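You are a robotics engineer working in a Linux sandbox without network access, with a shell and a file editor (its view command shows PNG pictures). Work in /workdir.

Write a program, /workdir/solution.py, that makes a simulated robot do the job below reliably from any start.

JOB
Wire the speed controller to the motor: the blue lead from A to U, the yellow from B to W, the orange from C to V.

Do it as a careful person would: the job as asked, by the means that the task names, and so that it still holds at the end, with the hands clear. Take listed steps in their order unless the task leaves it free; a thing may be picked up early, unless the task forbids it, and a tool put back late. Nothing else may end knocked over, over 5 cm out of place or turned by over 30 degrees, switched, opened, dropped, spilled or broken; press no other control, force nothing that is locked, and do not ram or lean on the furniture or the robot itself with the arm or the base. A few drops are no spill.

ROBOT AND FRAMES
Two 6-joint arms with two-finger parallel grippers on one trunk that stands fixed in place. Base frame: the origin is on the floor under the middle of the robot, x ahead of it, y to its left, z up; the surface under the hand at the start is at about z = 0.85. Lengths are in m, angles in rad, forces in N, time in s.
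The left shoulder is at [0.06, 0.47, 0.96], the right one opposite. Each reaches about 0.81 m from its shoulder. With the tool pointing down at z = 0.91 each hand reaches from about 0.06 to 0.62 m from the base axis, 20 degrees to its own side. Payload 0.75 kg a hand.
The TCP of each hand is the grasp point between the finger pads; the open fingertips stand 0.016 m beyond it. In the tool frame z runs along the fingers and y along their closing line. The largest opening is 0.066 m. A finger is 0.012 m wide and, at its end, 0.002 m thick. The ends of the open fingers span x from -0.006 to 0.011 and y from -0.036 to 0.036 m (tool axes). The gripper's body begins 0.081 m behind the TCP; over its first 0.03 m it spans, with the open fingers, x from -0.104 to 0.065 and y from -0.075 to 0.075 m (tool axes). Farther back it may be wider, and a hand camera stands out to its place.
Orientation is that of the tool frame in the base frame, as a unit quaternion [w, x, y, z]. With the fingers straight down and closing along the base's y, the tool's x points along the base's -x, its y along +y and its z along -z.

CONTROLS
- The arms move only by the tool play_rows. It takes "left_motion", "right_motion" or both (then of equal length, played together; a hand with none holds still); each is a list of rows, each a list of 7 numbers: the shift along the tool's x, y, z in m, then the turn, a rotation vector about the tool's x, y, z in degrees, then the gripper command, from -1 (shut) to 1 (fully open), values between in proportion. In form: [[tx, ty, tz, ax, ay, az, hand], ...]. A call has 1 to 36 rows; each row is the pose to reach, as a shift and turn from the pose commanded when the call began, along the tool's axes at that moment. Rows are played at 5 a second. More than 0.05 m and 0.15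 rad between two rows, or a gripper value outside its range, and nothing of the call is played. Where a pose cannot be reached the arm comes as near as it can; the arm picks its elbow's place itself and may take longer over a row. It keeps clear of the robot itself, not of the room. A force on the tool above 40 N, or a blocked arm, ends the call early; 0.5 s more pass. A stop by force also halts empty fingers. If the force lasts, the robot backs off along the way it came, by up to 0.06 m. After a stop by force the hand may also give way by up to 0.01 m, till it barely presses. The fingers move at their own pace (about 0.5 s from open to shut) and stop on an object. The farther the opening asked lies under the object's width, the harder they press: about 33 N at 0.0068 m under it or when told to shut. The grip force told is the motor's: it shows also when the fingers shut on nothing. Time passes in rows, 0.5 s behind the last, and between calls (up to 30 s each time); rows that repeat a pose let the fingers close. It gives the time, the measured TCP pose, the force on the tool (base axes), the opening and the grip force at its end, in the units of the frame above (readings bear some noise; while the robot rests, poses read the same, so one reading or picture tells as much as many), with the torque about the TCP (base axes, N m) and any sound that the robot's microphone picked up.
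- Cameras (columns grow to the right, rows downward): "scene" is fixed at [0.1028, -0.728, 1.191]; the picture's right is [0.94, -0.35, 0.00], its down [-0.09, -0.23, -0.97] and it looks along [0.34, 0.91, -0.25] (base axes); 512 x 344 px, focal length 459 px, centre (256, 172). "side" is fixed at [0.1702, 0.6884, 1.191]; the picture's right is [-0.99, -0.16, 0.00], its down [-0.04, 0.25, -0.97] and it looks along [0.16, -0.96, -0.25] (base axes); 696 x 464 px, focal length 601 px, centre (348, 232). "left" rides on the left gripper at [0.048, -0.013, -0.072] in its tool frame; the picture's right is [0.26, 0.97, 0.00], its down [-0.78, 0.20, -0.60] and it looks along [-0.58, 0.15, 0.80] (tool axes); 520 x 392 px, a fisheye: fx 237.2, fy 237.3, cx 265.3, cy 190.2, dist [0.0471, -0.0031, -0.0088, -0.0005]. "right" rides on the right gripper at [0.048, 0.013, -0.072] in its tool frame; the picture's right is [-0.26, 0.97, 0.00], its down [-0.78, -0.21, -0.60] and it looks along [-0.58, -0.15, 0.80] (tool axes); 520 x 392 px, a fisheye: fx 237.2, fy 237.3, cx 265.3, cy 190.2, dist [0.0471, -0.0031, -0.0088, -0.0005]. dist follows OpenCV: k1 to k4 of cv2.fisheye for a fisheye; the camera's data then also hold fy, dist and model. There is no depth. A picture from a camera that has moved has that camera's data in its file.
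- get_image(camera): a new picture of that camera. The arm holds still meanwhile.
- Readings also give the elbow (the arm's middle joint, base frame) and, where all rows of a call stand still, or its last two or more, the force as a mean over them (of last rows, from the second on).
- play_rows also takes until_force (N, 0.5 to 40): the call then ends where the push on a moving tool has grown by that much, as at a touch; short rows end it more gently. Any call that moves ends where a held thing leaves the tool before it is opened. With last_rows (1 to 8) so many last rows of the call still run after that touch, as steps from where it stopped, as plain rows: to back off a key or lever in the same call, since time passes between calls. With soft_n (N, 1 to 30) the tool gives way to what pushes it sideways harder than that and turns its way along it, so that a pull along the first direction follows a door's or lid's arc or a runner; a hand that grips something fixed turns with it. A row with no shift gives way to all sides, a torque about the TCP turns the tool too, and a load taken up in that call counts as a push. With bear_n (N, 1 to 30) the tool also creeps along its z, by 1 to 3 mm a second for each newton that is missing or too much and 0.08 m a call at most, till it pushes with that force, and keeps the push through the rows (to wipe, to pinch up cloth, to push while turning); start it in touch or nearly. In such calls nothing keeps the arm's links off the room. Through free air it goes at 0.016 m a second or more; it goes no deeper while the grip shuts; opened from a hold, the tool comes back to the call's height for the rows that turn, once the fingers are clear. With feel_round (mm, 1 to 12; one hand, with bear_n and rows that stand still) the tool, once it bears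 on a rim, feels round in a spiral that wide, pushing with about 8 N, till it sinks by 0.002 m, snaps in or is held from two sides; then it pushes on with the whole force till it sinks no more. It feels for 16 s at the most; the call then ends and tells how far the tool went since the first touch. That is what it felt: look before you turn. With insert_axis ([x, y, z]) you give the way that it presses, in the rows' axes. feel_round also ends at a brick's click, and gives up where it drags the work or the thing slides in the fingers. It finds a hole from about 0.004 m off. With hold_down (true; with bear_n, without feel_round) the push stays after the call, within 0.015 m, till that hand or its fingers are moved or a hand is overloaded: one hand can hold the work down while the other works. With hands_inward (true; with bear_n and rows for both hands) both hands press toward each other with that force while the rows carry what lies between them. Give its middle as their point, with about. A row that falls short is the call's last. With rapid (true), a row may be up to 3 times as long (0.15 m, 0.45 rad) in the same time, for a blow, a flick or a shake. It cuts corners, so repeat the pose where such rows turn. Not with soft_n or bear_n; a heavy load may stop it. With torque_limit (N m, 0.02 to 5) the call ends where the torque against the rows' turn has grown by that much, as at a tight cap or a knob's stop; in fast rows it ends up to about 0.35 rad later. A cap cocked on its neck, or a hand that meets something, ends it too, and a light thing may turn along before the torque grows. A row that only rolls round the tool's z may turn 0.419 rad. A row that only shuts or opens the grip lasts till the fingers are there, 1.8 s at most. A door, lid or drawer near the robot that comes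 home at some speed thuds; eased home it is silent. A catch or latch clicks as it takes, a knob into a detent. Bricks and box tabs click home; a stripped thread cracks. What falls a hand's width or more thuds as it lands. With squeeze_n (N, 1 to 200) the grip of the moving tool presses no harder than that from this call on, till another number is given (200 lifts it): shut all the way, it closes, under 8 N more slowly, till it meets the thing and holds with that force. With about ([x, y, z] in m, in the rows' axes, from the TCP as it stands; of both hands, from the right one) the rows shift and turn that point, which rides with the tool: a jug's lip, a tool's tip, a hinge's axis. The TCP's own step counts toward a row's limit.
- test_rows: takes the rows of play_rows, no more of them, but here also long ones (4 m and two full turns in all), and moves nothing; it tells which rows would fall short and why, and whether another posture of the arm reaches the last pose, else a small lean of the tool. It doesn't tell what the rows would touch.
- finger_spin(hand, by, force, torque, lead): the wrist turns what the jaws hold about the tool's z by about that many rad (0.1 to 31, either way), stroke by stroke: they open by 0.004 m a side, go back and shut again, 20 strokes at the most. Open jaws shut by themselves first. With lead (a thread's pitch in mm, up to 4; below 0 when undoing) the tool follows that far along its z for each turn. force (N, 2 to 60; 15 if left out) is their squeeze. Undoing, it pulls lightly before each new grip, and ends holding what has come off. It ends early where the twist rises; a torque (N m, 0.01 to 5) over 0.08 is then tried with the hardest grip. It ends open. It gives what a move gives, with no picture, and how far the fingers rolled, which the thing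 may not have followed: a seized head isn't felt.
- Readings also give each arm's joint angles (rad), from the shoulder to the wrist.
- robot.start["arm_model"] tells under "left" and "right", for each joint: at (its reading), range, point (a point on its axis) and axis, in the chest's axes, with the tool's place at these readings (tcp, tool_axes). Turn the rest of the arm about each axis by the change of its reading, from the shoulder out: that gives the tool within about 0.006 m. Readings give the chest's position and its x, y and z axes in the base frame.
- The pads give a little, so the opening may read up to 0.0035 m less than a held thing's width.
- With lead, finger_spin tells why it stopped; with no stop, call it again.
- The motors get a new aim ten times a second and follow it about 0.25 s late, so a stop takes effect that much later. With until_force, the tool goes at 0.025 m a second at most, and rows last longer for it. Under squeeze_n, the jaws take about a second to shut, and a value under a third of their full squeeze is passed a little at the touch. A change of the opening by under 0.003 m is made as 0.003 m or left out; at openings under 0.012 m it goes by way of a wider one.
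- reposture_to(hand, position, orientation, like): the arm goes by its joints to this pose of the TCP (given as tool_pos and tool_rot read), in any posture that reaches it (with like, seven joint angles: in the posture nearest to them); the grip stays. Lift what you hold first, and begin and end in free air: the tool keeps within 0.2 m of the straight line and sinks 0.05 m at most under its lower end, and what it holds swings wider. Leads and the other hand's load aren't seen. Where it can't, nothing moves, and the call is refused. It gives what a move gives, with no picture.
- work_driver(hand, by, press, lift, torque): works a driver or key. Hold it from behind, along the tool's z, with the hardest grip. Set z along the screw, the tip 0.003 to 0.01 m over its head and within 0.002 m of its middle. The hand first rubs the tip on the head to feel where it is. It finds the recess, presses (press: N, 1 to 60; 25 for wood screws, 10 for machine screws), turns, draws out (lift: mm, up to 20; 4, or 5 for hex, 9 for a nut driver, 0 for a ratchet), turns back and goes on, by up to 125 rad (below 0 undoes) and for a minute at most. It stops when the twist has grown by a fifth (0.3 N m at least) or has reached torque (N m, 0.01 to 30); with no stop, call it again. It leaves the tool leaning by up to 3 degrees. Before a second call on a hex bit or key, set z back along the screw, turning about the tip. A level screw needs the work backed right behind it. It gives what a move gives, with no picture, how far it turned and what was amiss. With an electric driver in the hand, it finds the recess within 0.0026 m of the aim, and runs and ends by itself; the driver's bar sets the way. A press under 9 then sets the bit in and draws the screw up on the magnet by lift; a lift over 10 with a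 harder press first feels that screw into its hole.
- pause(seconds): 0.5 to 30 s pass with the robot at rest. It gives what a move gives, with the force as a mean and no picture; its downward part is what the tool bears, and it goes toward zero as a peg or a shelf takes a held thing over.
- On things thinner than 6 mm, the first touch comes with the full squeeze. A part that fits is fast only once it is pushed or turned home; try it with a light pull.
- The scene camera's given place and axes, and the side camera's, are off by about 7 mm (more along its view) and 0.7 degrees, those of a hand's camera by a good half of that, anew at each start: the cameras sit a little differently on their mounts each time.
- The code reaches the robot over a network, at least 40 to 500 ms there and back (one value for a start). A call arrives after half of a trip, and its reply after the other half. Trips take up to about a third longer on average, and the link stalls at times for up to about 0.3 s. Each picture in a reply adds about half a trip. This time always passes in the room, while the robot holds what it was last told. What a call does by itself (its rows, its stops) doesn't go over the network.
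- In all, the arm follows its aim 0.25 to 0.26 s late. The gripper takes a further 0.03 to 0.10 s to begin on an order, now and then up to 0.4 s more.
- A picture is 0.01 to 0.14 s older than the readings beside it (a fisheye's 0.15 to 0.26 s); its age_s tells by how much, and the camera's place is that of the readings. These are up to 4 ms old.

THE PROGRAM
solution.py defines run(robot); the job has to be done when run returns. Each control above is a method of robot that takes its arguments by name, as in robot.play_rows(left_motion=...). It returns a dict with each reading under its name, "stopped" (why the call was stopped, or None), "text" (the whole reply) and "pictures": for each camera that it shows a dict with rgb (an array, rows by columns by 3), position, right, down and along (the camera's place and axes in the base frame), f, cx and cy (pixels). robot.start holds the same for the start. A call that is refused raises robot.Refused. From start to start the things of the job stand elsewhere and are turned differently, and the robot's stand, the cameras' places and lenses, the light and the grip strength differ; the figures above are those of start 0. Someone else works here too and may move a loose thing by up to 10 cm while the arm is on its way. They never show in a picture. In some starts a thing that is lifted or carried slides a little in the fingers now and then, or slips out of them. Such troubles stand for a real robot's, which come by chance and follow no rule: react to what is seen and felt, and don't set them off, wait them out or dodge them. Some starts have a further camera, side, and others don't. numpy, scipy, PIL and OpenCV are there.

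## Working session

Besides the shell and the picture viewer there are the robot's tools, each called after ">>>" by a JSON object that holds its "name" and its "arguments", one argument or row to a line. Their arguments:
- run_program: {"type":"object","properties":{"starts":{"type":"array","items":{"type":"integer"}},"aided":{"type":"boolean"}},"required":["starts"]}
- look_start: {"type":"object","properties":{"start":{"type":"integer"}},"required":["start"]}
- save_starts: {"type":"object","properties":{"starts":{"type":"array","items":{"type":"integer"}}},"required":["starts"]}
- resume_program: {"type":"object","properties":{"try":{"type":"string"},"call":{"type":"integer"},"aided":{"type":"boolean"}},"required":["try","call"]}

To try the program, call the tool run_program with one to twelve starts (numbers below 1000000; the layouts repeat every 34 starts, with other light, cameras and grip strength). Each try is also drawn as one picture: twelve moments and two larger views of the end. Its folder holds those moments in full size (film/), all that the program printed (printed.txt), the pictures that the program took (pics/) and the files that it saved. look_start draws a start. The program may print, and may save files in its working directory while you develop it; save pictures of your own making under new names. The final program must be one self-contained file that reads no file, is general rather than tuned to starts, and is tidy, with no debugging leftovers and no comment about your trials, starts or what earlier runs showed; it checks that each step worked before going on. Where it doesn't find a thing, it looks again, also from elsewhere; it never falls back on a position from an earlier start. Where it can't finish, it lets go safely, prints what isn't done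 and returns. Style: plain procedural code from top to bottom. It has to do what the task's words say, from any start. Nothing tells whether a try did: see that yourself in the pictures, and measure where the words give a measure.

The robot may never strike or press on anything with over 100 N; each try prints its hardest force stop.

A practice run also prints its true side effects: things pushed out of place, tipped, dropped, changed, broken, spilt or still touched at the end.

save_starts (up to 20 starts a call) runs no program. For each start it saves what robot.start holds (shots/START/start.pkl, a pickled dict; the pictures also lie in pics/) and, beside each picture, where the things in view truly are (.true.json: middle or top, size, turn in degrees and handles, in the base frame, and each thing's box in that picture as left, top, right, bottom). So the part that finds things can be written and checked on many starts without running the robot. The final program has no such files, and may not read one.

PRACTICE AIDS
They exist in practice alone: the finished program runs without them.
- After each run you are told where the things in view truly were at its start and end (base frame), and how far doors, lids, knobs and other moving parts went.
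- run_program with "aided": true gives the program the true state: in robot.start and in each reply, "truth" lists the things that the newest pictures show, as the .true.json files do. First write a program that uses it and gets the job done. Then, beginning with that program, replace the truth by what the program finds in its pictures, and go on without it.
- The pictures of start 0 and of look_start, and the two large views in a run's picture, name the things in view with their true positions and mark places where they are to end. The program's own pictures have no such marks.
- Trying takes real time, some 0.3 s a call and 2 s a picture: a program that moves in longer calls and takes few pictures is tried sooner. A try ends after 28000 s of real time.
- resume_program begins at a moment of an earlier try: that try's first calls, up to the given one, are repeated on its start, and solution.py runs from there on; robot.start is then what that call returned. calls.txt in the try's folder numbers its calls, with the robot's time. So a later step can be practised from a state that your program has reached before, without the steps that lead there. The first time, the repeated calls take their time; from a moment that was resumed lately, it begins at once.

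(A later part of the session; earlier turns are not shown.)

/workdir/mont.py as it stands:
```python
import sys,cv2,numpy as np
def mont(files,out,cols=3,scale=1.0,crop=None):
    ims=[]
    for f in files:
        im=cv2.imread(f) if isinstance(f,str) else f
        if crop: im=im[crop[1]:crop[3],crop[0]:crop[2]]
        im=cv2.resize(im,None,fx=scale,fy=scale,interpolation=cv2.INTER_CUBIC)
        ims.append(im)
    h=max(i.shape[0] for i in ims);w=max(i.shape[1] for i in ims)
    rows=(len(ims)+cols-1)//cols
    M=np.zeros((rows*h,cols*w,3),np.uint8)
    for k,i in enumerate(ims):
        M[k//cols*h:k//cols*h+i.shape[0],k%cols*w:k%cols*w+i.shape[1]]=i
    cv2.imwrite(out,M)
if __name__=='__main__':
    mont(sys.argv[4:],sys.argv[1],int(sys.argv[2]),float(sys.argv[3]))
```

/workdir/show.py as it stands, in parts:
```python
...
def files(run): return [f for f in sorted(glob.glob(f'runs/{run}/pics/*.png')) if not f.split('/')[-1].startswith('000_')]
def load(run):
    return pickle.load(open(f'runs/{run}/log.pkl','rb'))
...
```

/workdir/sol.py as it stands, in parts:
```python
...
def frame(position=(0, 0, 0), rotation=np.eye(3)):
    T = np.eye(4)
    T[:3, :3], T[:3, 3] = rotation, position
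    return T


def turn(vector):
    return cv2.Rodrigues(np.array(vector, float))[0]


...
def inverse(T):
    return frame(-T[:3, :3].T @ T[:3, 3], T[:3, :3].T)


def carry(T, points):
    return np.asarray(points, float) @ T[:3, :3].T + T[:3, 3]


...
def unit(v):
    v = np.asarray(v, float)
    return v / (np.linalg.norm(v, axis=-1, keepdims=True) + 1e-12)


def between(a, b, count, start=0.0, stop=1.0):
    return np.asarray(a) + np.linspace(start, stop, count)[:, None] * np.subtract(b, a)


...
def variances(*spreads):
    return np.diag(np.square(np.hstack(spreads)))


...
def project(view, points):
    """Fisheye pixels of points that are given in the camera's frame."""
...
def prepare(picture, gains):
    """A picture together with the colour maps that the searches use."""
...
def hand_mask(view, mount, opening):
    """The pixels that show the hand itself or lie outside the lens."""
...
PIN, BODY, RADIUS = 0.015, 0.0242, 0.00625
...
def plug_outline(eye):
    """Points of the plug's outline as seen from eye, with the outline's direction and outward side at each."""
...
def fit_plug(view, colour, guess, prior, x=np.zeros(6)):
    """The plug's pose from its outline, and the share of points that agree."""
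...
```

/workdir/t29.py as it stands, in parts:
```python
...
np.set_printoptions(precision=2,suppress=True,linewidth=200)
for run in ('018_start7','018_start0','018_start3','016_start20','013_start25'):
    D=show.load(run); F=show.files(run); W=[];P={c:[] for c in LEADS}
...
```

View /workdir/v/a.png

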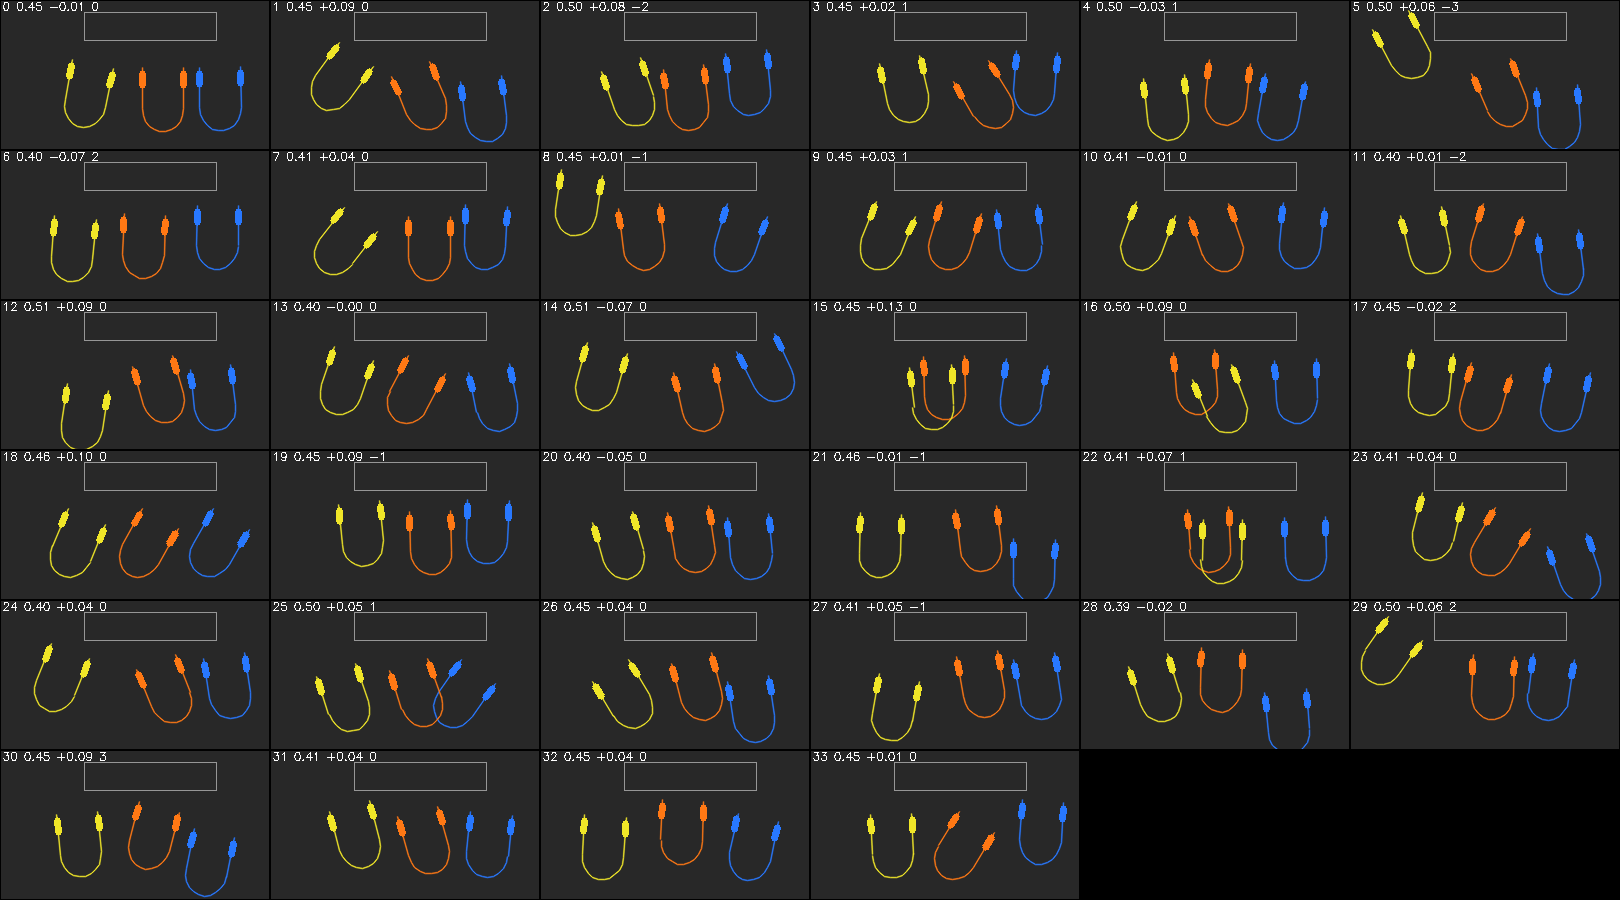

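```bash
cd /workdir && grep -n -A22 "insert V" runs/019_start2/trace.txt | cut -c1-230; grep -A14 "insert V" runs/019_start15/trace.txt | cut -c1-230;  grep -A22 "insert C" runs/019_start22/trace.txt | cut -c1-230; grep -A14 "insert W" runs/019_start2/trace.txt | cut -c1-230
```

```text
83:[401 p126 772s]   insert V 0.35 (-0.04, -1.3, 0.6, -0.26)
84-[408 p128 786s]       press True [ 5.9 -1.9 23.5] [ 12.1 -41.1  57.8]
85-[412 p130 794s]       tip [ 1.1  3.1 -0.5] [-1.3  2.5  4.6] sh 0.65 86 [-7.8 -6.3  0.5]
86-[415 p130 805s]       push False 1.4F-12,-5,0 2.6F-15,-7,-1 2.7F-1,1,1 helper [-0.1 -0.1  0. ]
87-[422 p133 814s]       tip [ 3.2  2.9 -4.1] [-0.7  2.6  4.3] sh 0.54 82 [-7.7 -5.4 -0.1]
88-[425 p133 825s]       push False 1.4F-11,-5,0 3.1F-14,-4,-1 3.5F-5,-1,1 helper [0.  0.1 0. ]
89-[432 p136 834s]       tip [4.8 2.3 1.1] [-1.1  2.  10.9] sh 0.46 87 [-8.  -6.3  0.1]
90-[435 p136 845s]       push False 1.1F-12,-7,0 3.0F-15,-5,0 3.0F-6,-5,0 helper [0. 0. 0.]
91-[442 p139 854s]       tip [ 8.6  0.9 -2.8] [-0.7 -0.8 10.5] sh 0.48 83 [-6.4 -4.7  0.2]
92-[445 p139 865s]       push False 1.7F-11,-4,0 3.6F-15,-6,-1 3.7F-4,-1,2 helper [0. 0. 0.]
93-[452 p142 874s]       tip [ 8.1  0.  -4.8] [-1.  -0.7 10.2] sh 0.46 73 [-5.6 -7.   0.5]
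94-[458 p142 897s]    !! play_rows stopped in row 5 (right hand): the arm was blocked (hand on something outside); the commanded pose is now the measured one None []
95-[459 p142 898s]       push False 2.2F-12,-6,0 5.0F-14,-4,-1 8.9F-17,-4,-3 19.3F-16,-2,-2 21.8F-22,-6,0 21.7F3,6,4 21.7F-4,-2,-1 helper [ 0.2 -0.1  0.1]
96-[466 p145 909s]       tip [14.6 -4.3 10.5] [-19.4  -4.3  36.4] sh 0.33 98 [-3.2 -5.3  0.2]
97-[473 p145 940s]       push False 21.4F-7,-3,0 38.1F-11,-4,1 73.9F-7,-3,1 126.3F-5,-4,-1 176.1F-6,-4,-2 217.3F-5,-1,-1 221.1F-4,-2,-2 helper [ 0.1  0.4 -0.3]
98-[478 p146 956s]   set down (-108,-26,3 3d)
99-[482 p146 969s]     NOT SEATED
100-[486 p148 977s] SURVEY AUBW stand [506.7  77.2  69.7]
101-[494 p152 992s]    orange (-158,-9,7 155d) (-117,-66,6 -85d) EXTRA VIEWS 6
102-[494 p152 992s]   pick l (-117,-66,6 -85d) (0.26, 0.0) run-up 0
103-Traceback (most recent call last):
104-  File "/workdir/rec.py", line 98, in main
105-    try: f(Rec(robot))
[398 p129 732s]   insert V 0.35 (-0.04, -1.3, 0.44, -0.5)
[403 p131 744s]       unreg l 0.38/29 s0
[405 p131 748s]       press True [ 9.9 -3.3 27.2] [ 10.9 -39.3  56.7]
[409 p133 756s]       tip [ 5.7  1.5 -0.3] [-0.5 -1.  12.3] sh 0.40 91 [-7.  -7.7 -0.6]
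[414 p133 776s]    !! play_rows stopped in row 5 (right hand): the arm was blocked (hand on something outside); the commanded pose is now the measured one None []
[415 p133 777s]       push False 1.8F-11,-6,-2 4.7F-14,-6,-4 20.2F-12,-1,0 23.4F-21,-5,-4 22.4F3,4,2 23.5F-6,-5,-4 helper [ 0.4 -0.1  0.1]
[422 p136 788s]       tip [14.2 -3.3 11.5] [-8.3 -6.2 36.7] sh 0.46 107 [-4.6 -5.8 -0.9]
[428 p136 816s]       push False 12.3F-7,-2,0 30.7F-11,-5,-2 64.1F-12,-5,-5 113.9F-9,-3,-2 131.6F-14,2,-6 129.4F7,7,1 helper [-0.1  0.2 -0.1]
[431 p137 825s]       unreg r 0.26/145 s3
[435 p139 836s]       tip [14.  -6.7  9.1] [-30.6   6.7  40.7] sh 0.44 98 [-3.9 -7.  -1.1]
[441 p139 863s]    !! play_rows stopped in row 7 (right hand): the arm was blocked; the commanded pose is now the measured one None []
[442 p139 864s]       push False 32.8F-5,-7,-1 72.3F-6,-6,0 114.8F-7,-4,-2 124.5F-9,5,-2 138.3F-15,3,-6 144.0F7,6,0 145.4F-2,1,0 helper [-0.  0. -0.]
[446 p140 878s]       unreg r 0.26/145 s44
[450 p142 891s]       unreg r 0.42/101 s15
[450 p142 891s]       tip [16.6 -6.7 17.5] [-23.1  34.3  42.9] sh 0.46 101 [-5.1 -5.6 -0.4]
[402 p134 684s]   insert C -0.22 (-0.04, 1.3, 0.44, 0.0)
[409 p136 698s]       press True [ 9.7  4.7 25.9] [ 12.5 -37.2  58.1]
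[413 p138 704s]       tip [ 3.1  0.8 -1.2] [ 2.1 -0.6  0.4] sh 0.60 37 [-6.8  6.9  0.4]
[420 p138 730s]       push False 4.0F-5,1,-5 7.0F-11,1,-3 9.1F-17,3,-2 10.6F-20,5,-4 11.7F-25,5,-4 13.4F-27,5,-4 13.1F-8,7,3 helper [-0.8 -0.5 -0.1]
[427 p141 739s]       tip [-0.4 -3.4 -3.9] [-1.3 -4.  -6.5] sh 0.62 36 [-8.4  4.6  0.2]
[433 p143 747s]       tip [4.  1.3 2. ] [ 3.9  0.3 -0.5] sh 0.69 41 [-9.2  9.5  3.6]
[440 p143 773s]       push False 3.3F-6,0,-7 5.9F-11,2,-6 7.5F-17,4,-3 8.5F-22,5,-3 9.6F-26,5,-3 12.2F-27,5,-4 11.5F-7,4,4 helper [ 0.5 -0.2 -0.4]
[447 p146 781s]       tip [4.9 1.1 0.7] [ 5.   0.2 -0.3] sh 0.81 43 [-7.4  8.   2.3]
[453 p146 803s]       push True 3.2F-8,-1,-5 5.0F-11,1,-4 6.7F-16,3,-1 7.5F-22,5,-2 8.6F-26,5,-5 8.3F-9,6,4 helper [-0.   0.  -0.1]
[458 p146 812s]     seated
[462 p148 819s] SURVEY UAB stand [402.   68.4  19.9] CHANGED {'C'} {'C': np.float64(0.003853968051932277)}
[462 p148 819s]   RESEAT C
[470 p150 835s]       press True [ 8.9  6.  27.8] [ 11.8 -37.   58.6]
[482 p152 865s]       push False 1.1F-12,5,-1 1.6F-16,5,0 2.2F-17,5,-2 3.3F-22,6,-2 5.1F-23,4,-3 8.6F-27,5,-3 8.4F-9,6,4 helper [-0.1 -0.7 -0.1]
[490 p154 882s] SURVEY UAB stand [401.3  68.2  20.5] {'C': np.float64(0.002474288858788365)}
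[490 p154 882s]   RESEAT C
[498 p156 898s]       press True [10.4  6.7 27.6] [ 13.1 -37.1  58. ]
[510 p158 928s]       push False 0.8F-11,4,-4 0.6F-14,5,-3 1.2F-18,4,-2 2.0F-22,5,-2 3.6F-26,6,-3 6.2F-25,3,-7 6.2F-8,5,2 helper [-0.3 -0.3  0. ]
[518 p160 943s] SURVEY UAB stand [401.7  68.1  19.3] {'C': np.float64(0.002333282563204475)}
[518 p160 943s]   RESEAT C
[526 p162 959s]       press True [ 9.7  4.9 28.1] [ 13.1 -37.1  58.1]
[538 p164 989s]       push False 0.8F-9,2,-5 1.3F-15,3,-3 2.1F-18,6,-4 2.7F-23,6,-3 4.8F-25,5,-4 8.5F-24,4,-6 8.3F-8,6,4 helper [-0.3 -0.5 -0.2]
Traceback (most recent call last):
[271 p86 510s]   insert W 0.22 (-0.04, -1.3, 0.6, 0.0)
[278 p88 525s]       press True [ 4.6 -1.3 26.1] [ 11.3 -40.2  58.3]
[282 p90 532s]       tip [ 3.5  3.  -5.5] [0.  0.6 0.6] sh 0.44 35 [-4.9 -4.  -1.8]
[285 p90 543s]       push False 2.1F-9,-3,-1 3.7F-14,-4,1 3.9F-5,-2,3 helper [ 0.1  0.  -0.1]
[292 p93 552s]       tip [-0.1  3.4 -7. ] [-1.7  2.5 -4.5] sh 0.56 33 [-8.6 -5.5  0.7]
[298 p95 562s]       tip [ 4.6  4.2 -3.9] [-1.7  0.1  4.5] sh 0.56 37 [-6.8 -4.9  0.1]
[301 p95 572s]       push False -0.4F-10,-3,2 -0.4F-15,-6,0 -0.8F-5,-4,0 helper [ 0.1 -0.1 -0.1]
[308 p98 582s]       tip [ 3.4  2.9 -3.7] [-1.8  0.1  3.8] sh 0.54 38 [-6.6 -5.4 -0.7]
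[311 p98 593s]       push False 0.9F-9,-1,0 2.6F-10,-1,-2 3.6F-5,-4,0 helper [-0.  -0.1 -0.1]
[318 p101 602s]       tip [ 3.5  2.4 -5.8] [1.  1.2 0.6] sh 0.50 34 [-6.9 -6.1  0.4]
[321 p101 613s]       push False 1.9F-11,-5,1 3.3F-15,-6,2 3.3F-5,-3,3 helper [-0.2 -0.  -0.4]
[328 p104 622s]       tip [-1.3  6.1  1.9] [-0.9  6.5  5. ] sh 0.50 42 [-10.1  -6.2   0.6]
[332 p104 629s]   set down (-88,-81,3 -33d)
[337 p104 641s]     NOT SEATED
[341 p106 648s] SURVEY AUB stand [502.5  76.2 -38.1]
--
[354 p111 669s]   insert W 0.22 (-0.04, -1.3, 0.6, 0.0)
[361 p113 684s]       press True [ 3.8  1.  30. ] [ 11.2 -41.2  58.3]
[365 p115 691s]       tip [ 6.   2.8 -5.1] [ 1.5  0.2 -0.2] sh 0.54 35 [-5.3 -5.3 -1.6]
[371 p115 715s]       push True 2.5F-9,-3,-4 6.9F-8,2,1 8.9F-18,-4,0 10.7F-20,-4,-2 14.0F-22,-3,-4 13.9F-4,0,6 helper [ 0.1 -0.  -0.2]
[376 p115 724s]     seated
[380 p117 732s] SURVEY AUBW stand [501.4  75.8 -36.6]
[388 p121 747s]    orange (-92,58,6 9d) (-72,-35,8 10d) EXTRA VIEWS 6
[388 p121 747s]   pick r (-72,-35,8 10d) (0.26, 0.17) run-up 24
[401 p126 772s]   insert V 0.35 (-0.04, -1.3, 0.6, -0.26)
[408 p128 786s]       press True [ 5.9 -1.9 23.5] [ 12.1 -41.1  57.8]
[412 p130 794s]       tip [ 1.1  3.1 -0.5] [-1.3  2.5  4.6] sh 0.65 86 [-7.8 -6.3  0.5]
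[415 p130 805s]       push False 1.4F-12,-5,0 2.6F-15,-7,-1 2.7F-1,1,1 helper [-0.1 -0.1  0. ]
[422 p133 814s]       tip [ 3.2  2.9 -4.1] [-0.7  2.6  4.3] sh 0.54 82 [-7.7 -5.4 -0.1]
[425 p133 825s]       push False 1.4F-11,-5,0 3.1F-14,-4,-1 3.5F-5,-1,1 helper [0.  0.1 0. ]
[432 p136 834s]       tip [4.8 2.3 1.1] [-1.1  2.  10.9] sh 0.46 87 [-8.  -6.3  0.1]
```

```bash
cd /workdir && python3 show.py 019_start2 126 127 129 130 133 136 -c 3 -s 2.2 -f -z 150,140,380,340 && cp v/a.png v/b.png && python3 show.py 019_start15 128 129 130 132 133 135 -c 3 -s 2.2 -f -z 150,140,380,340
```

```text
(no output)
```

View /workdir/v/b.png

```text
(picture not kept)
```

View /workdir/v/a.png

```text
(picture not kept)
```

```bash
cd /workdir && cat > t31.py <<'E'
"""dataset of held views -> t31.pkl"""
import glob,pickle,numpy as np,cv2,sol,show,os
from sol import *
out=[]
for d in sorted(glob.glob('runs/01[4-9]*')):
    run=d[5:]
    if not os.path.exists(d+'/log.pkl'): continue
    D=show.load(run); F=show.files(run); last=None
    for L in D['looks']:
        if L.get('by') not in ('enter','insert','pick','seat') or not L['fits'] or not 0.008<L['opening']<0.014: continue
        col,pose,share=L['fits'][-1]
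        pic={k:v for k,v in D['start']['pictures'][L['hand']].items() if k!='rgb'}
        true=None
        if L['truth']:
            P=[t for t in L['truth'] if t['name']==col+' plug']; st=[t for t in L['truth'] if t['name']=='motor test stand']
            if P and st:
                t=min(P,key=lambda t:np.linalg.norm(np.array(t['centre'])-pose[:3,3])); st=st[0]
                S=frame(np.array(st['centre'])*[1,1,0]+[0,0,0.85],turn(np.radians(st['yaw']+90)*Z))@frame(-0.032*X)
                R=turn(np.radians(t['yaw']+90)*Z)@turn(-np.radians(t['tilt']-90)*Y)
                true=L['stand']@inverse(S)@frame(np.array(t['centre'])+0.0093*R[:,0],R)
        out.append(dict(run=run,pic=L['pic'],file=F[L['pic']],cam=pic,col=col,pose=pose,share=share,true=true,by=L['by'],hand=L['hand'],eye=L['eye'],stand=L['stand'],mount=L['mount'],gains=L['gains'],opening=L['opening'],call=L['call']))
pickle.dump(out,open('t31.pkl','wb')); print(len(out),sum(o['true'] is not None for o in out))
import collections; print(collections.Counter((o['by'],o['true'] is not None) for o in out))
E
python3 t31.py
cat > t32.py <<'E'
import pickle,numpy as np,cv2,sol,sys
from sol import *
from mont import mont
A=pickle.load(open('t31.pkl','rb'))
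def view(o):
    v=prepare(dict(o['cam'],rgb=cv2.imread(o['file'])[...,::-1].copy()),o['gains']); v['eye']=o['eye']; v['opening']=o['opening']; v['hidden']=hand_mask(v,o['mount'],o['opening']); return v
def crop(o,v,marks=(),s=3,w=22,up=14,down=42):
    c=project(v,carry(inverse(v['eye'])@o['pose'],[0.004,0,0])); x0,y0=int(c[0])-w,int(c[1])-up
    im=cv2.resize((np.clip(v['colour'][y0:y0+up+down,x0:x0+2*w],0,1)**0.7*255).astype(np.uint8)[...,::-1],None,fx=s,fy=s,interpolation=cv2.INTER_CUBIC)
    for p,col in marks:
        u=(np.asarray(p)-[x0,y0]+.5)*s; cv2.circle(im,(int(u[0]),int(u[1])),2,col,-1)
    return im
if __name__=='__main__':
    B=[o for o in A if o['by']==sys.argv[1] and o['true'] is not None]; B=B[::max(1,len(B)//60)][:60]; ims=[]
    for o in B:
        v=view(o); tip=lambda T:project(v,carry(inverse(v['eye'])@T,PIN*X))
        im=crop(o,v,[(tip(o['pose']),(255,0,255)),(tip(o['true']),(0,255,0))]); cv2.putText(im,o['run'][1:3]+'/'+o['run'][9:]+' '+str(o['pic']),(2,10),0,0.38,(255,255,255),1); ims.append(im)
    mont(ims,'v/a.png',12)
E
python3 t32.py enter
```

```text
420 389
Counter({('enter', True): 174, ('pick', True): 127, ('insert', True): 66, ('pick', False): 31, ('seat', True): 22})
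```

View /workdir/v/a.png

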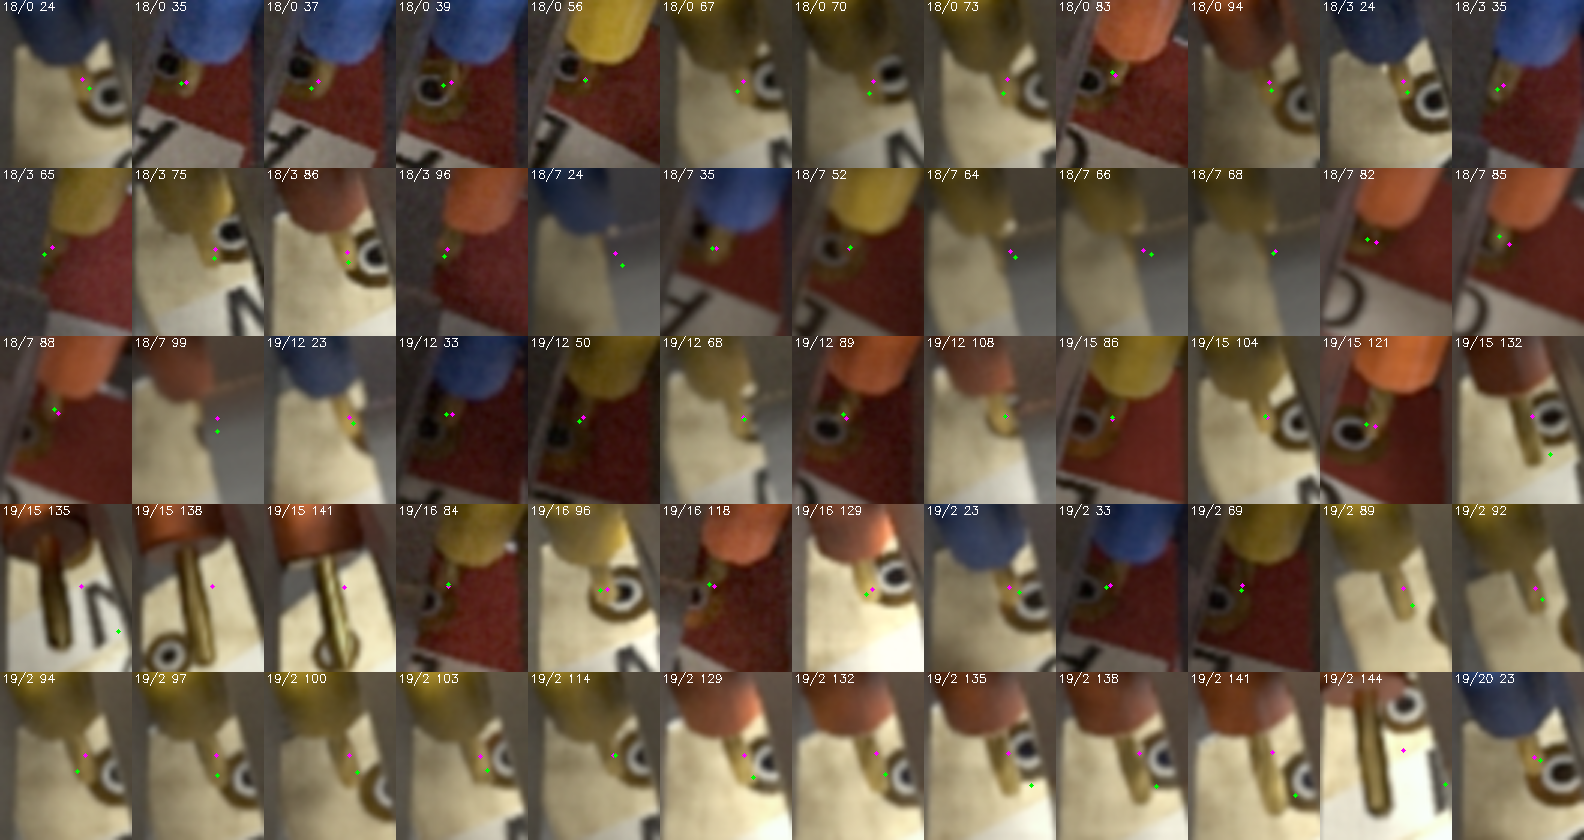

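```bash
cd /workdir && cat > t33.py <<'E'
from t32 import *
import itertools
np.set_printoptions(precision=0,suppress=True,linewidth=200)
seqs=[]
for o in A:
    if o['true'] is None: continue
    if o['by']=='pick': seqs.append([])
    if seqs: seqs[-1].append(o)
pitch=lambda T:np.degrees(np.arcsin(T[2,0]))
for s in seqs:
    if len(s)<2 or not s[0]['run'].startswith('019'): continue
    print(s[0]['run'][9:],s[0]['hand'][0],s[0]['col'][0],s[0]['pic'],' '.join(f"{pitch(o['true'])-pitch(o['pose']):.0f}/{(carry(o['true'],PIN*X)-carry(o['pose'],PIN*X))[2]*1000:.0f}" for o in s[:8]))
E
python3 t33.py | paste - - | column -t -s$'\t'; python3 show.py 019_start2 128 88 32 68 -c 2 -s 1.3 -f
```

```text
bash: column: command not found
```

View /workdir/v/a.png

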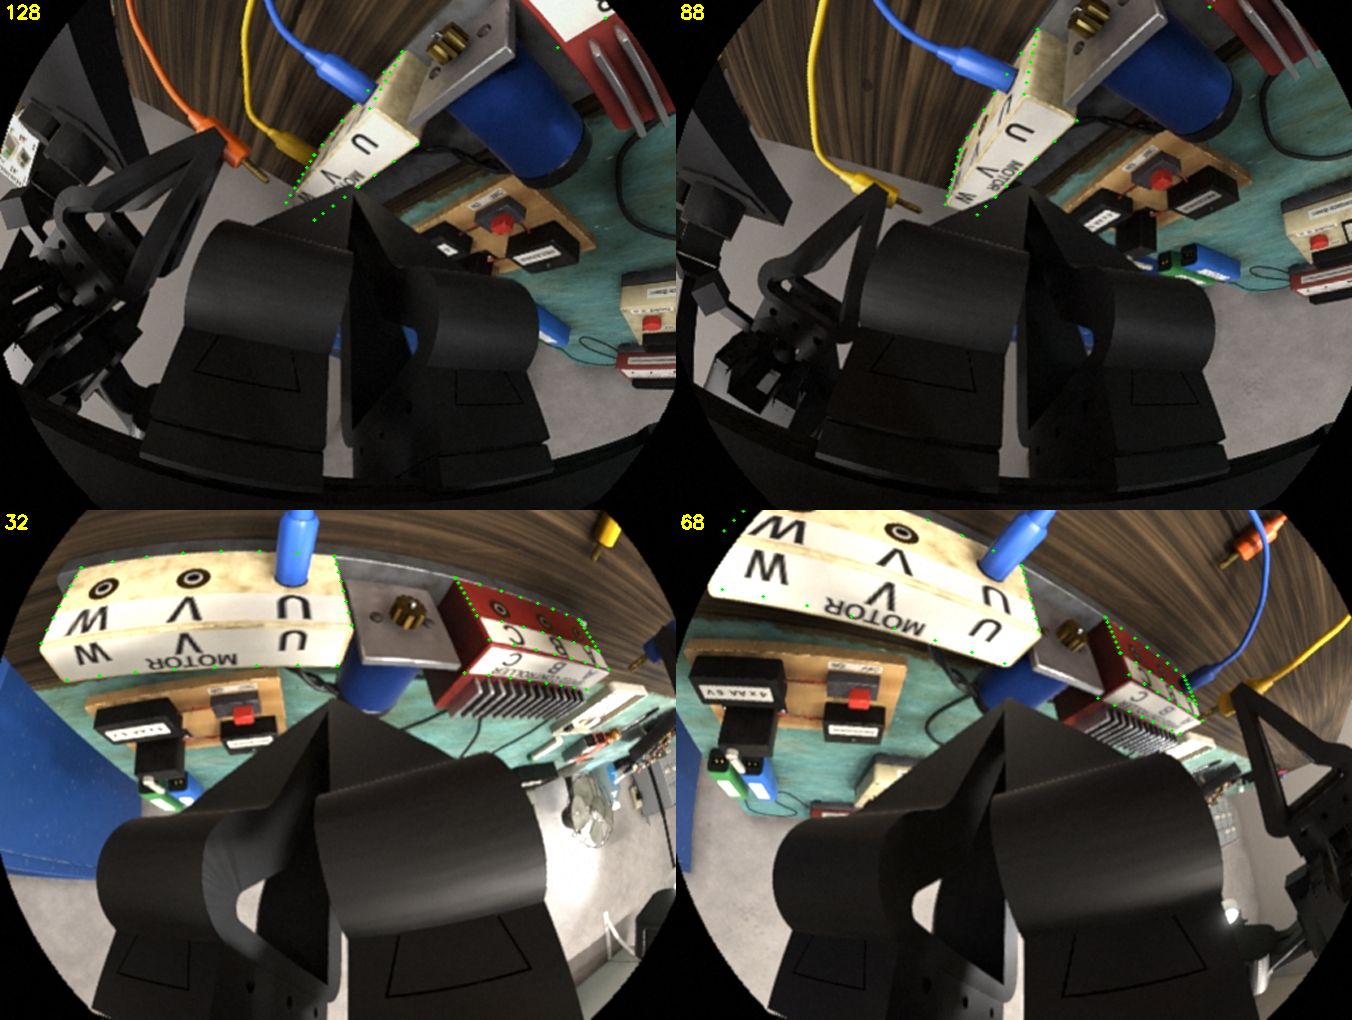

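```bash
cd /workdir && python3 t33.py | paste -d'|' - - 
```

```text
12 r b 20 1/4 4/2 4/2 3/2|12 l b 30 2/-2 2/0 2/0 1/1
12 l y 47 2/-1 1/0 1/0 1/1|12 r y 65 1/1 2/2 2/2 2/2
12 l o 86 -0/-2 -2/-0 -2/-0 -2/-0|12 r o 105 2/2 2/1 2/1 3/2
15 l y 83 2/-0 1/0 1/-0 0/1|15 r y 94 -0/-1 0/-0
15 r y 101 2/1 2/1 2/1 1/1|15 l o 118 1/0 -0/2 1/2 1/3
15 r o 129 0/-0 25/12 24/12 25/13 69/27 68/25 68/25 56/24|16 l y 81 1/-3 1/1 1/1 1/1
16 r y 93 1/1 1/3 1/2 1/2|16 l o 115 1/-2 0/1 0/1 1/2
16 r o 126 0/-0 1/2 0/2 1/2|2 r b 20 2/4 3/1 4/2 4/2
2 l b 30 1/0 1/-0 1/1 1/1|2 l y 66 1/-1 1/1 1/1 1/1
2 r y 86 10/4 11/5 10/4 11/6 7/3 7/3 6/3 6/5|2 r y 111 2/3 2/3 2/2 2/5
2 r o 126 10/6 11/5 10/6 11/5 15/8 15/7 15/8 18/9|20 r b 20 0/1 2/1 2/2 2/1
20 l b 30 0/-0 -0/0 -1/-0 -1/-0|20 l y 47 0/0 2/1 2/1 1/1
20 r y 59 -0/0 3/2 3/4 3/3 3/2 6/4 6/4|20 l o 89 1/-2 0/1 -0/1 0/1
20 r o 100 0/-1 4/2 4/2 4/2|22 r b 28 0/4 2/-1 2/1 2/0
22 l b 38 -2/-5 -1/-1 -1/-0 -1/-1|22 l y 52 5/-1 5/3 5/3 5/4 6/4 6/3 6/4
22 r y 76 1/-0 1/3|22 r y 85 -0/-0 2/1
22 r y 95 4/-0 5/1|22 r y 104 2/1 4/2
22 r y 113 4/1 4/1|22 r y 121 -1/2 9/6
22 l o 134 -0/-2 1/0 1/1 2/2 -2/-1 -6/-2 -7/-3 -6/-2|25 r b 18 1/1 2/1 2/1 1/1
25 l b 49 3/-2 3/0 2/0 2/-0|25 l y 65 3/-2 3/1 2/1 2/1
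25 r y 77 -0/-2 2/1 2/-0 2/0|25 l o 135 0/-2 1/1 1/1 1/1
5 r b 20 1/2 4/2 5/2 4/2|5 l b 30 4/1 3/1 2/1 2/1
5 l y 49 4/-0 4/2 4/2 4/2|5 r y 61 0/-1 2/2 2/4 2/2 3/5 3/4 3/5
5 l o 88 4/-0 5/3 4/2 4/3|5 r o 99 0/-1 4/2 3/1 4/3 5/4 5/4
```

```bash
cd /workdir && cat > t34.py <<'E'
from t32 import *
sel=[('019_start2',23),('019_start2',89),('019_start2',114),('019_start2',129),('019_start2',141),('019_start15',129),('019_start15',130),('019_start15',86),('019_start12',33),('018_start7',64),('019_start22',55),('019_start5',102),('019_start16',84),('019_start20',103)]
ims=[]
for r,p in sel:
    o=[o for o in A if o['run']==r and o['pic']>=p][0]; v=view(o)
    P=project(v,carry(inverse(v['eye'])@o['pose'],plug_outline(carry(inverse(o['pose']),v['eye'][:3,3]))[0]))
    im=crop(o,v,[(p,(255,0,255)) for p in P[::1]][14:24]+[(p,(255,0,255)) for p in P][38:],s=3.4,w=33,up=98,down=26)
    pitch=lambda T:np.degrees(np.arcsin(T[2,0]))
    cv2.putText(im,f"{r[9:]} {o['pic']} {pitch(o['true'])-pitch(o['pose']):.0f}",(2,14),0,0.5,(255,255,255),1); ims.append(im)
mont(ims,'v/a.png',7)
E
python3 t34.py
```

```text
(no output)
```

View /workdir/v/a.png

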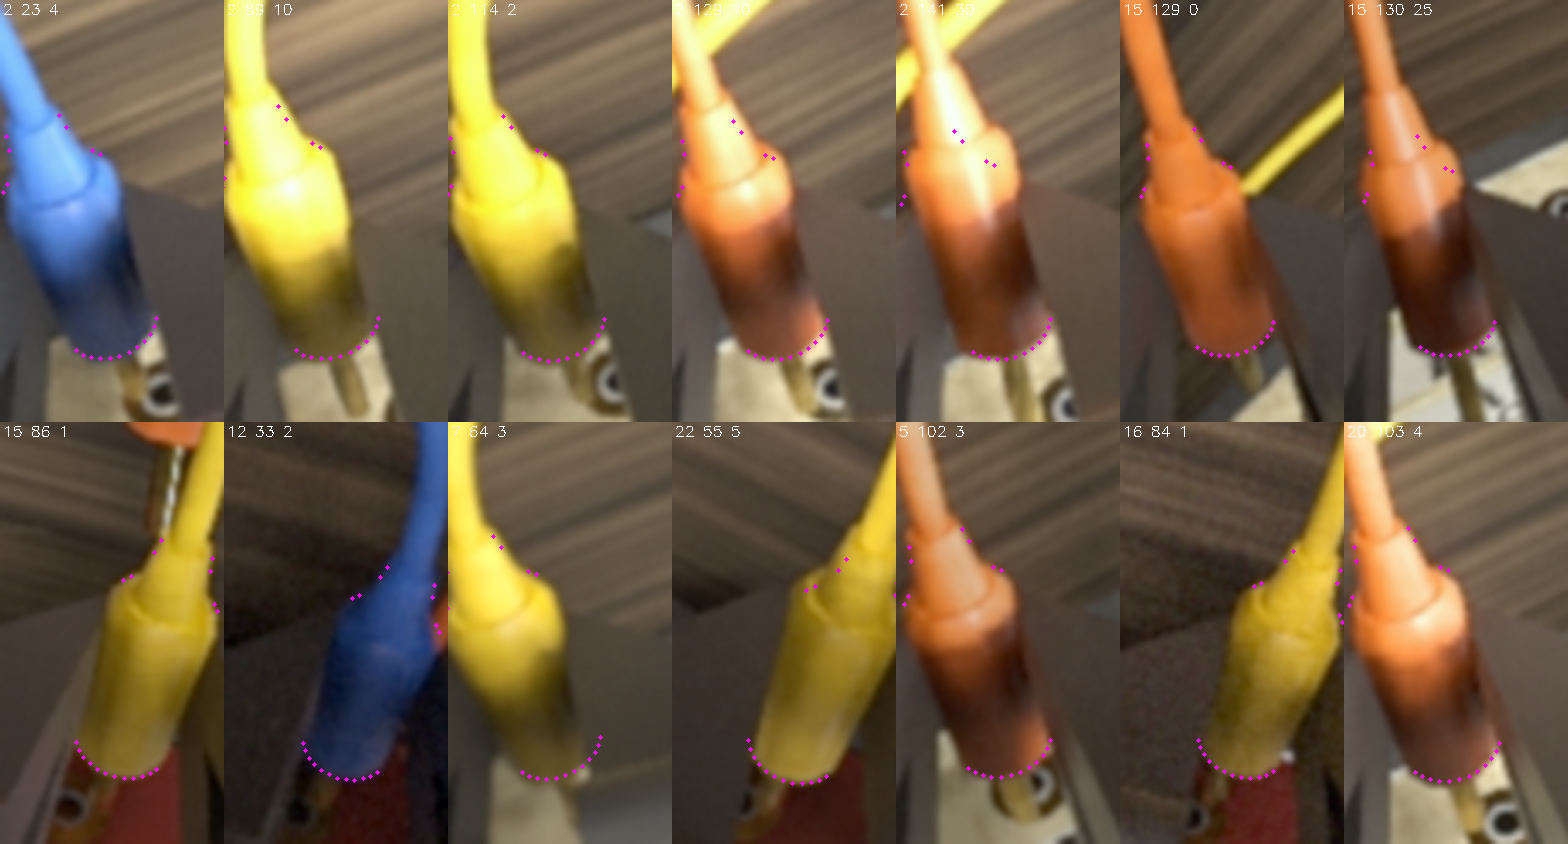

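```bash
cd /workdir && cat > t35.py <<'E'
from t32 import *
import time
np.set_printoptions(precision=1,suppress=True,linewidth=200)
pitch=lambda T:np.degrees(np.arcsin(T[2,0]))
data=[]
for o in A:
    tool=o['eye']@inverse(o['mount'])
    if o['by']=='pick': taken=inverse(tool)@o['pose']
    if o['true'] is None or o['by']=='pick' or pitch(o['true'])>40: continue
    v=view(o); v={k:v[k] for k in ('colour','hidden','eye','f','fy','cx','cy','dist',o['col'])}
    data.append((o,v,tool@taken))
    if len(data)>=230: break
def report(name,res):
    E=np.array([(pitch(o['true'])-pitch(p),*(carry(o['true'],PIN*X)-carry(p,PIN*X))*1000,sh,o['hand']=='left',pitch(o['true'])-pitch(o['pose'])) for (o,v,g),(p,sh) in zip(data,res)])
    big=E[:,6]>8
    for nm,m in (('L',(E[:,5]>0)&~big),('R',(E[:,5]==0)&~big),('big',big)):
        print(f"{name:22s}{nm:4s}{m.sum():4d} med",np.median(E[m,:5],0),'sd',E[m,:4].std(0),'maxz %.1f'%np.abs(E[m,3]-np.median(E[~big,3])).max())
    return E
def outline(rear,cone_end):
    def f(eye):
        facing, distance = np.arctan2(eye[2], eye[1]), np.hypot(eye[1], eye[2])
        ring = lambda angle: np.array([0, np.cos(facing + angle), np.sin(facing + angle)])
        rows = []
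        for side in (-1, 1):
            for x0, r0, x1, r1, count in ((0, RADIUS, -BODY, RADIUS, 12), (-BODY, CONE_WIDE, -BODY - CONE, CONE_NARROW, 4)):
                grazing = ring(side * np.arccos(np.clip((r0 + (r1 - r0) / (x1 - x0) * (eye[0] - x0)) / distance, -1, 1)))
                a, b = x0 * X + r0 * grazing, x1 * X + r1 * grazing
                rows += [(*p, *unit(b - a), *grazing) for p in between(a, b, count, 0.35 if x0 else 0.06, 0.92)]
            for x, outward, angles in ((0, X, (0.1, 0.3, 0.5, 0.7, 0.9, 1.1)), (cone_end, -X, rear)):
                for angle in angles:
                    angle = side * (np.pi - angle if (eye[0] - x) * outward[0] > 0 else angle)
                    rows.append((*(x * X + RADIUS * ring(angle)), *ring(angle + np.pi / 2), *outward))
        return np.split(np.array(rows), 3, 1)
    return f
def multi(sd,starts,depth=0.00015):
    prior=PIVOT@variances(0.004,0.0004,depth,1e-4,sd,0.006)@PIVOT.T
    res=[]
    for o,v,g in data:
        fits=[fit_plug(v,o['col'],g,prior,PIVOT@[-0.003*t,0,0,0,-t,0]) for t in starts]
        res.append(max(fits,key=lambda f:f[1]))
    return res
if __name__=='__main__':
    report('logged',[(o['pose'],o['share']) for o,v,g in data])
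    for sd in (0.05,0.2): report(f'sd{sd}',multi(sd,(0,0.2,0.4)))
    sol.plug_outline=outline((0.8,0.9,1.0,1.1,1.2),-BODY)
    for sd in (0.05,0.2): report(f'more rear sd{sd}',multi(sd,(0,0.2,0.4)))
E
time python3 t35.py
```

```text
logged                L    103 med [ 0.9 -0.8 -0.7  1.   0.9] sd [2.3 8.3 1.  1.3] maxz 4.3
logged                R     99 med [ 3.2 -1.3 -0.5  2.   0.6] sd [1.6 1.4 0.9 1.3] maxz 6.9
logged                big   28 med [15.1 -4.3 -0.7  7.6  0.5] sd [7.1 2.3 0.9 3.3] maxz 13.3
sd0.05                L    103 med [-0.7 -0.6 -0.8  0.   0.9] sd [2.  8.3 1.1 1.3] maxz 5.0
sd0.05                R     99 med [ 1.4 -1.3 -0.1  1.3  0.7] sd [1.7 1.4 0.9 1. ] maxz 6.2
sd0.05                big   28 med [ 6.7 -1.8  0.5  3.8  0.6] sd [5.1 1.8 0.9 2.2] maxz 9.3
sd0.2                 L    103 med [-1.3 -0.5 -0.9 -0.1  0.9] sd [2.8 8.3 1.1 1.7] maxz 6.5
sd0.2                 R     99 med [ 1.1 -1.3 -0.1  1.1  0.7] sd [2.1 1.4 0.9 1.1] maxz 6.2
sd0.2                 big   28 med [ 3.5 -0.5  1.1  1.9  0.7] sd [1.6 1.7 1.2 1.2] maxz 4.7
more rear sd0.05      L    103 med [-0.9 -0.4 -0.8  0.   1. ] sd [2.  8.3 1.1 1.3] maxz 4.5
more rear sd0.05      R     99 med [ 1.5 -1.2 -0.1  1.4  0.8] sd [1.7 1.4 0.9 1. ] maxz 6.2
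more rear sd0.05      big   28 med [ 6.1 -1.3  0.7  3.6  0.8] sd [4.5 1.5 1.  2. ] maxz 8.3
more rear sd0.2       L    103 med [-1.3 -0.3 -0.8 -0.1  1. ] sd [2.7 8.3 1.1 1.6] maxz 5.8
more rear sd0.2       R     99 med [ 1.2 -1.2 -0.1  1.2  0.8] sd [2.2 1.4 0.9 1.1] maxz 6.1
more rear sd0.2       big   28 med [ 3.5 -0.6  1.2  1.9  0.9] sd [1.7 1.6 1.1 1.2] maxz 4.7
real	2m1.387s
user	1m59.912s
sys	0m1.264s
```

```bash
cd /workdir && python3 show.py 019_start15 124 126 127 128 129 131 -c 3 -s 1.0 && cp v/a.png v/b.png && python3 show.py 019_start2 84 85 86 124 125 126 -c 3 -s 1.0 -f; python3 - <<'E'
import show,numpy as np
from sol import *
for run,pics in (('019_start2',(83,84,85,86,123,124,125,126)),('019_start15',(126,127,128,129,130))):
    D=show.load(run)
    for L in D['looks']:
        if L['pic'] in pics and L['fits']:
            col,pose,sh=L['fits'][-1]; t=min([t for t in L['truth'] if t['name']==col+' plug'],key=lambda t:np.linalg.norm(np.array(t['centre'])-pose[:3,3]))
            tool=L['eye']@inverse(L['mount'])
            print(run,L['pic'],L['by'],'true tilt',t['tilt'],'z',t['centre'][2],'est pitch %.0f'%np.degrees(np.arcsin(pose[2,0])),'tool tilt %.0f'%np.degrees(np.arcsin(-tool[2,0])),'sh %.2f'%sh)
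E
```

```text
019_start2 83 straddle true tilt 87 z 0.857 est pitch -7 tool tilt 15 sh 0.94
019_start2 84 straddle true tilt 87 z 0.857 est pitch -8 tool tilt 15 sh 0.96
019_start2 85 straddle true tilt 87 z 0.857 est pitch -8 tool tilt 15 sh 0.98
019_start2 86 pick true tilt 96 z 0.912 est pitch -4 tool tilt 15 sh 0.75
019_start2 123 straddle true tilt 90 z 0.856 est pitch -2 tool tilt 15 sh 1.00
019_start2 124 straddle true tilt 90 z 0.856 est pitch -4 tool tilt 15 sh 0.96
019_start2 125 straddle true tilt 90 z 0.856 est pitch -5 tool tilt 15 sh 0.69
019_start2 126 pick true tilt 98 z 0.923 est pitch -2 tool tilt 16 sh 0.54
019_start15 126 straddle true tilt 90 z 0.856 est pitch -4 tool tilt 14 sh 0.98
019_start15 127 straddle true tilt 90 z 0.856 est pitch -4 tool tilt 14 sh 0.96
019_start15 128 straddle true tilt 90 z 0.856 est pitch -5 tool tilt 15 sh 0.96
019_start15 129 pick true tilt 90 z 0.928 est pitch -0 tool tilt 14 sh 0.85
019_start15 130 insert true tilt 113 z 0.919 est pitch -2 tool tilt 14 sh 0.48
```

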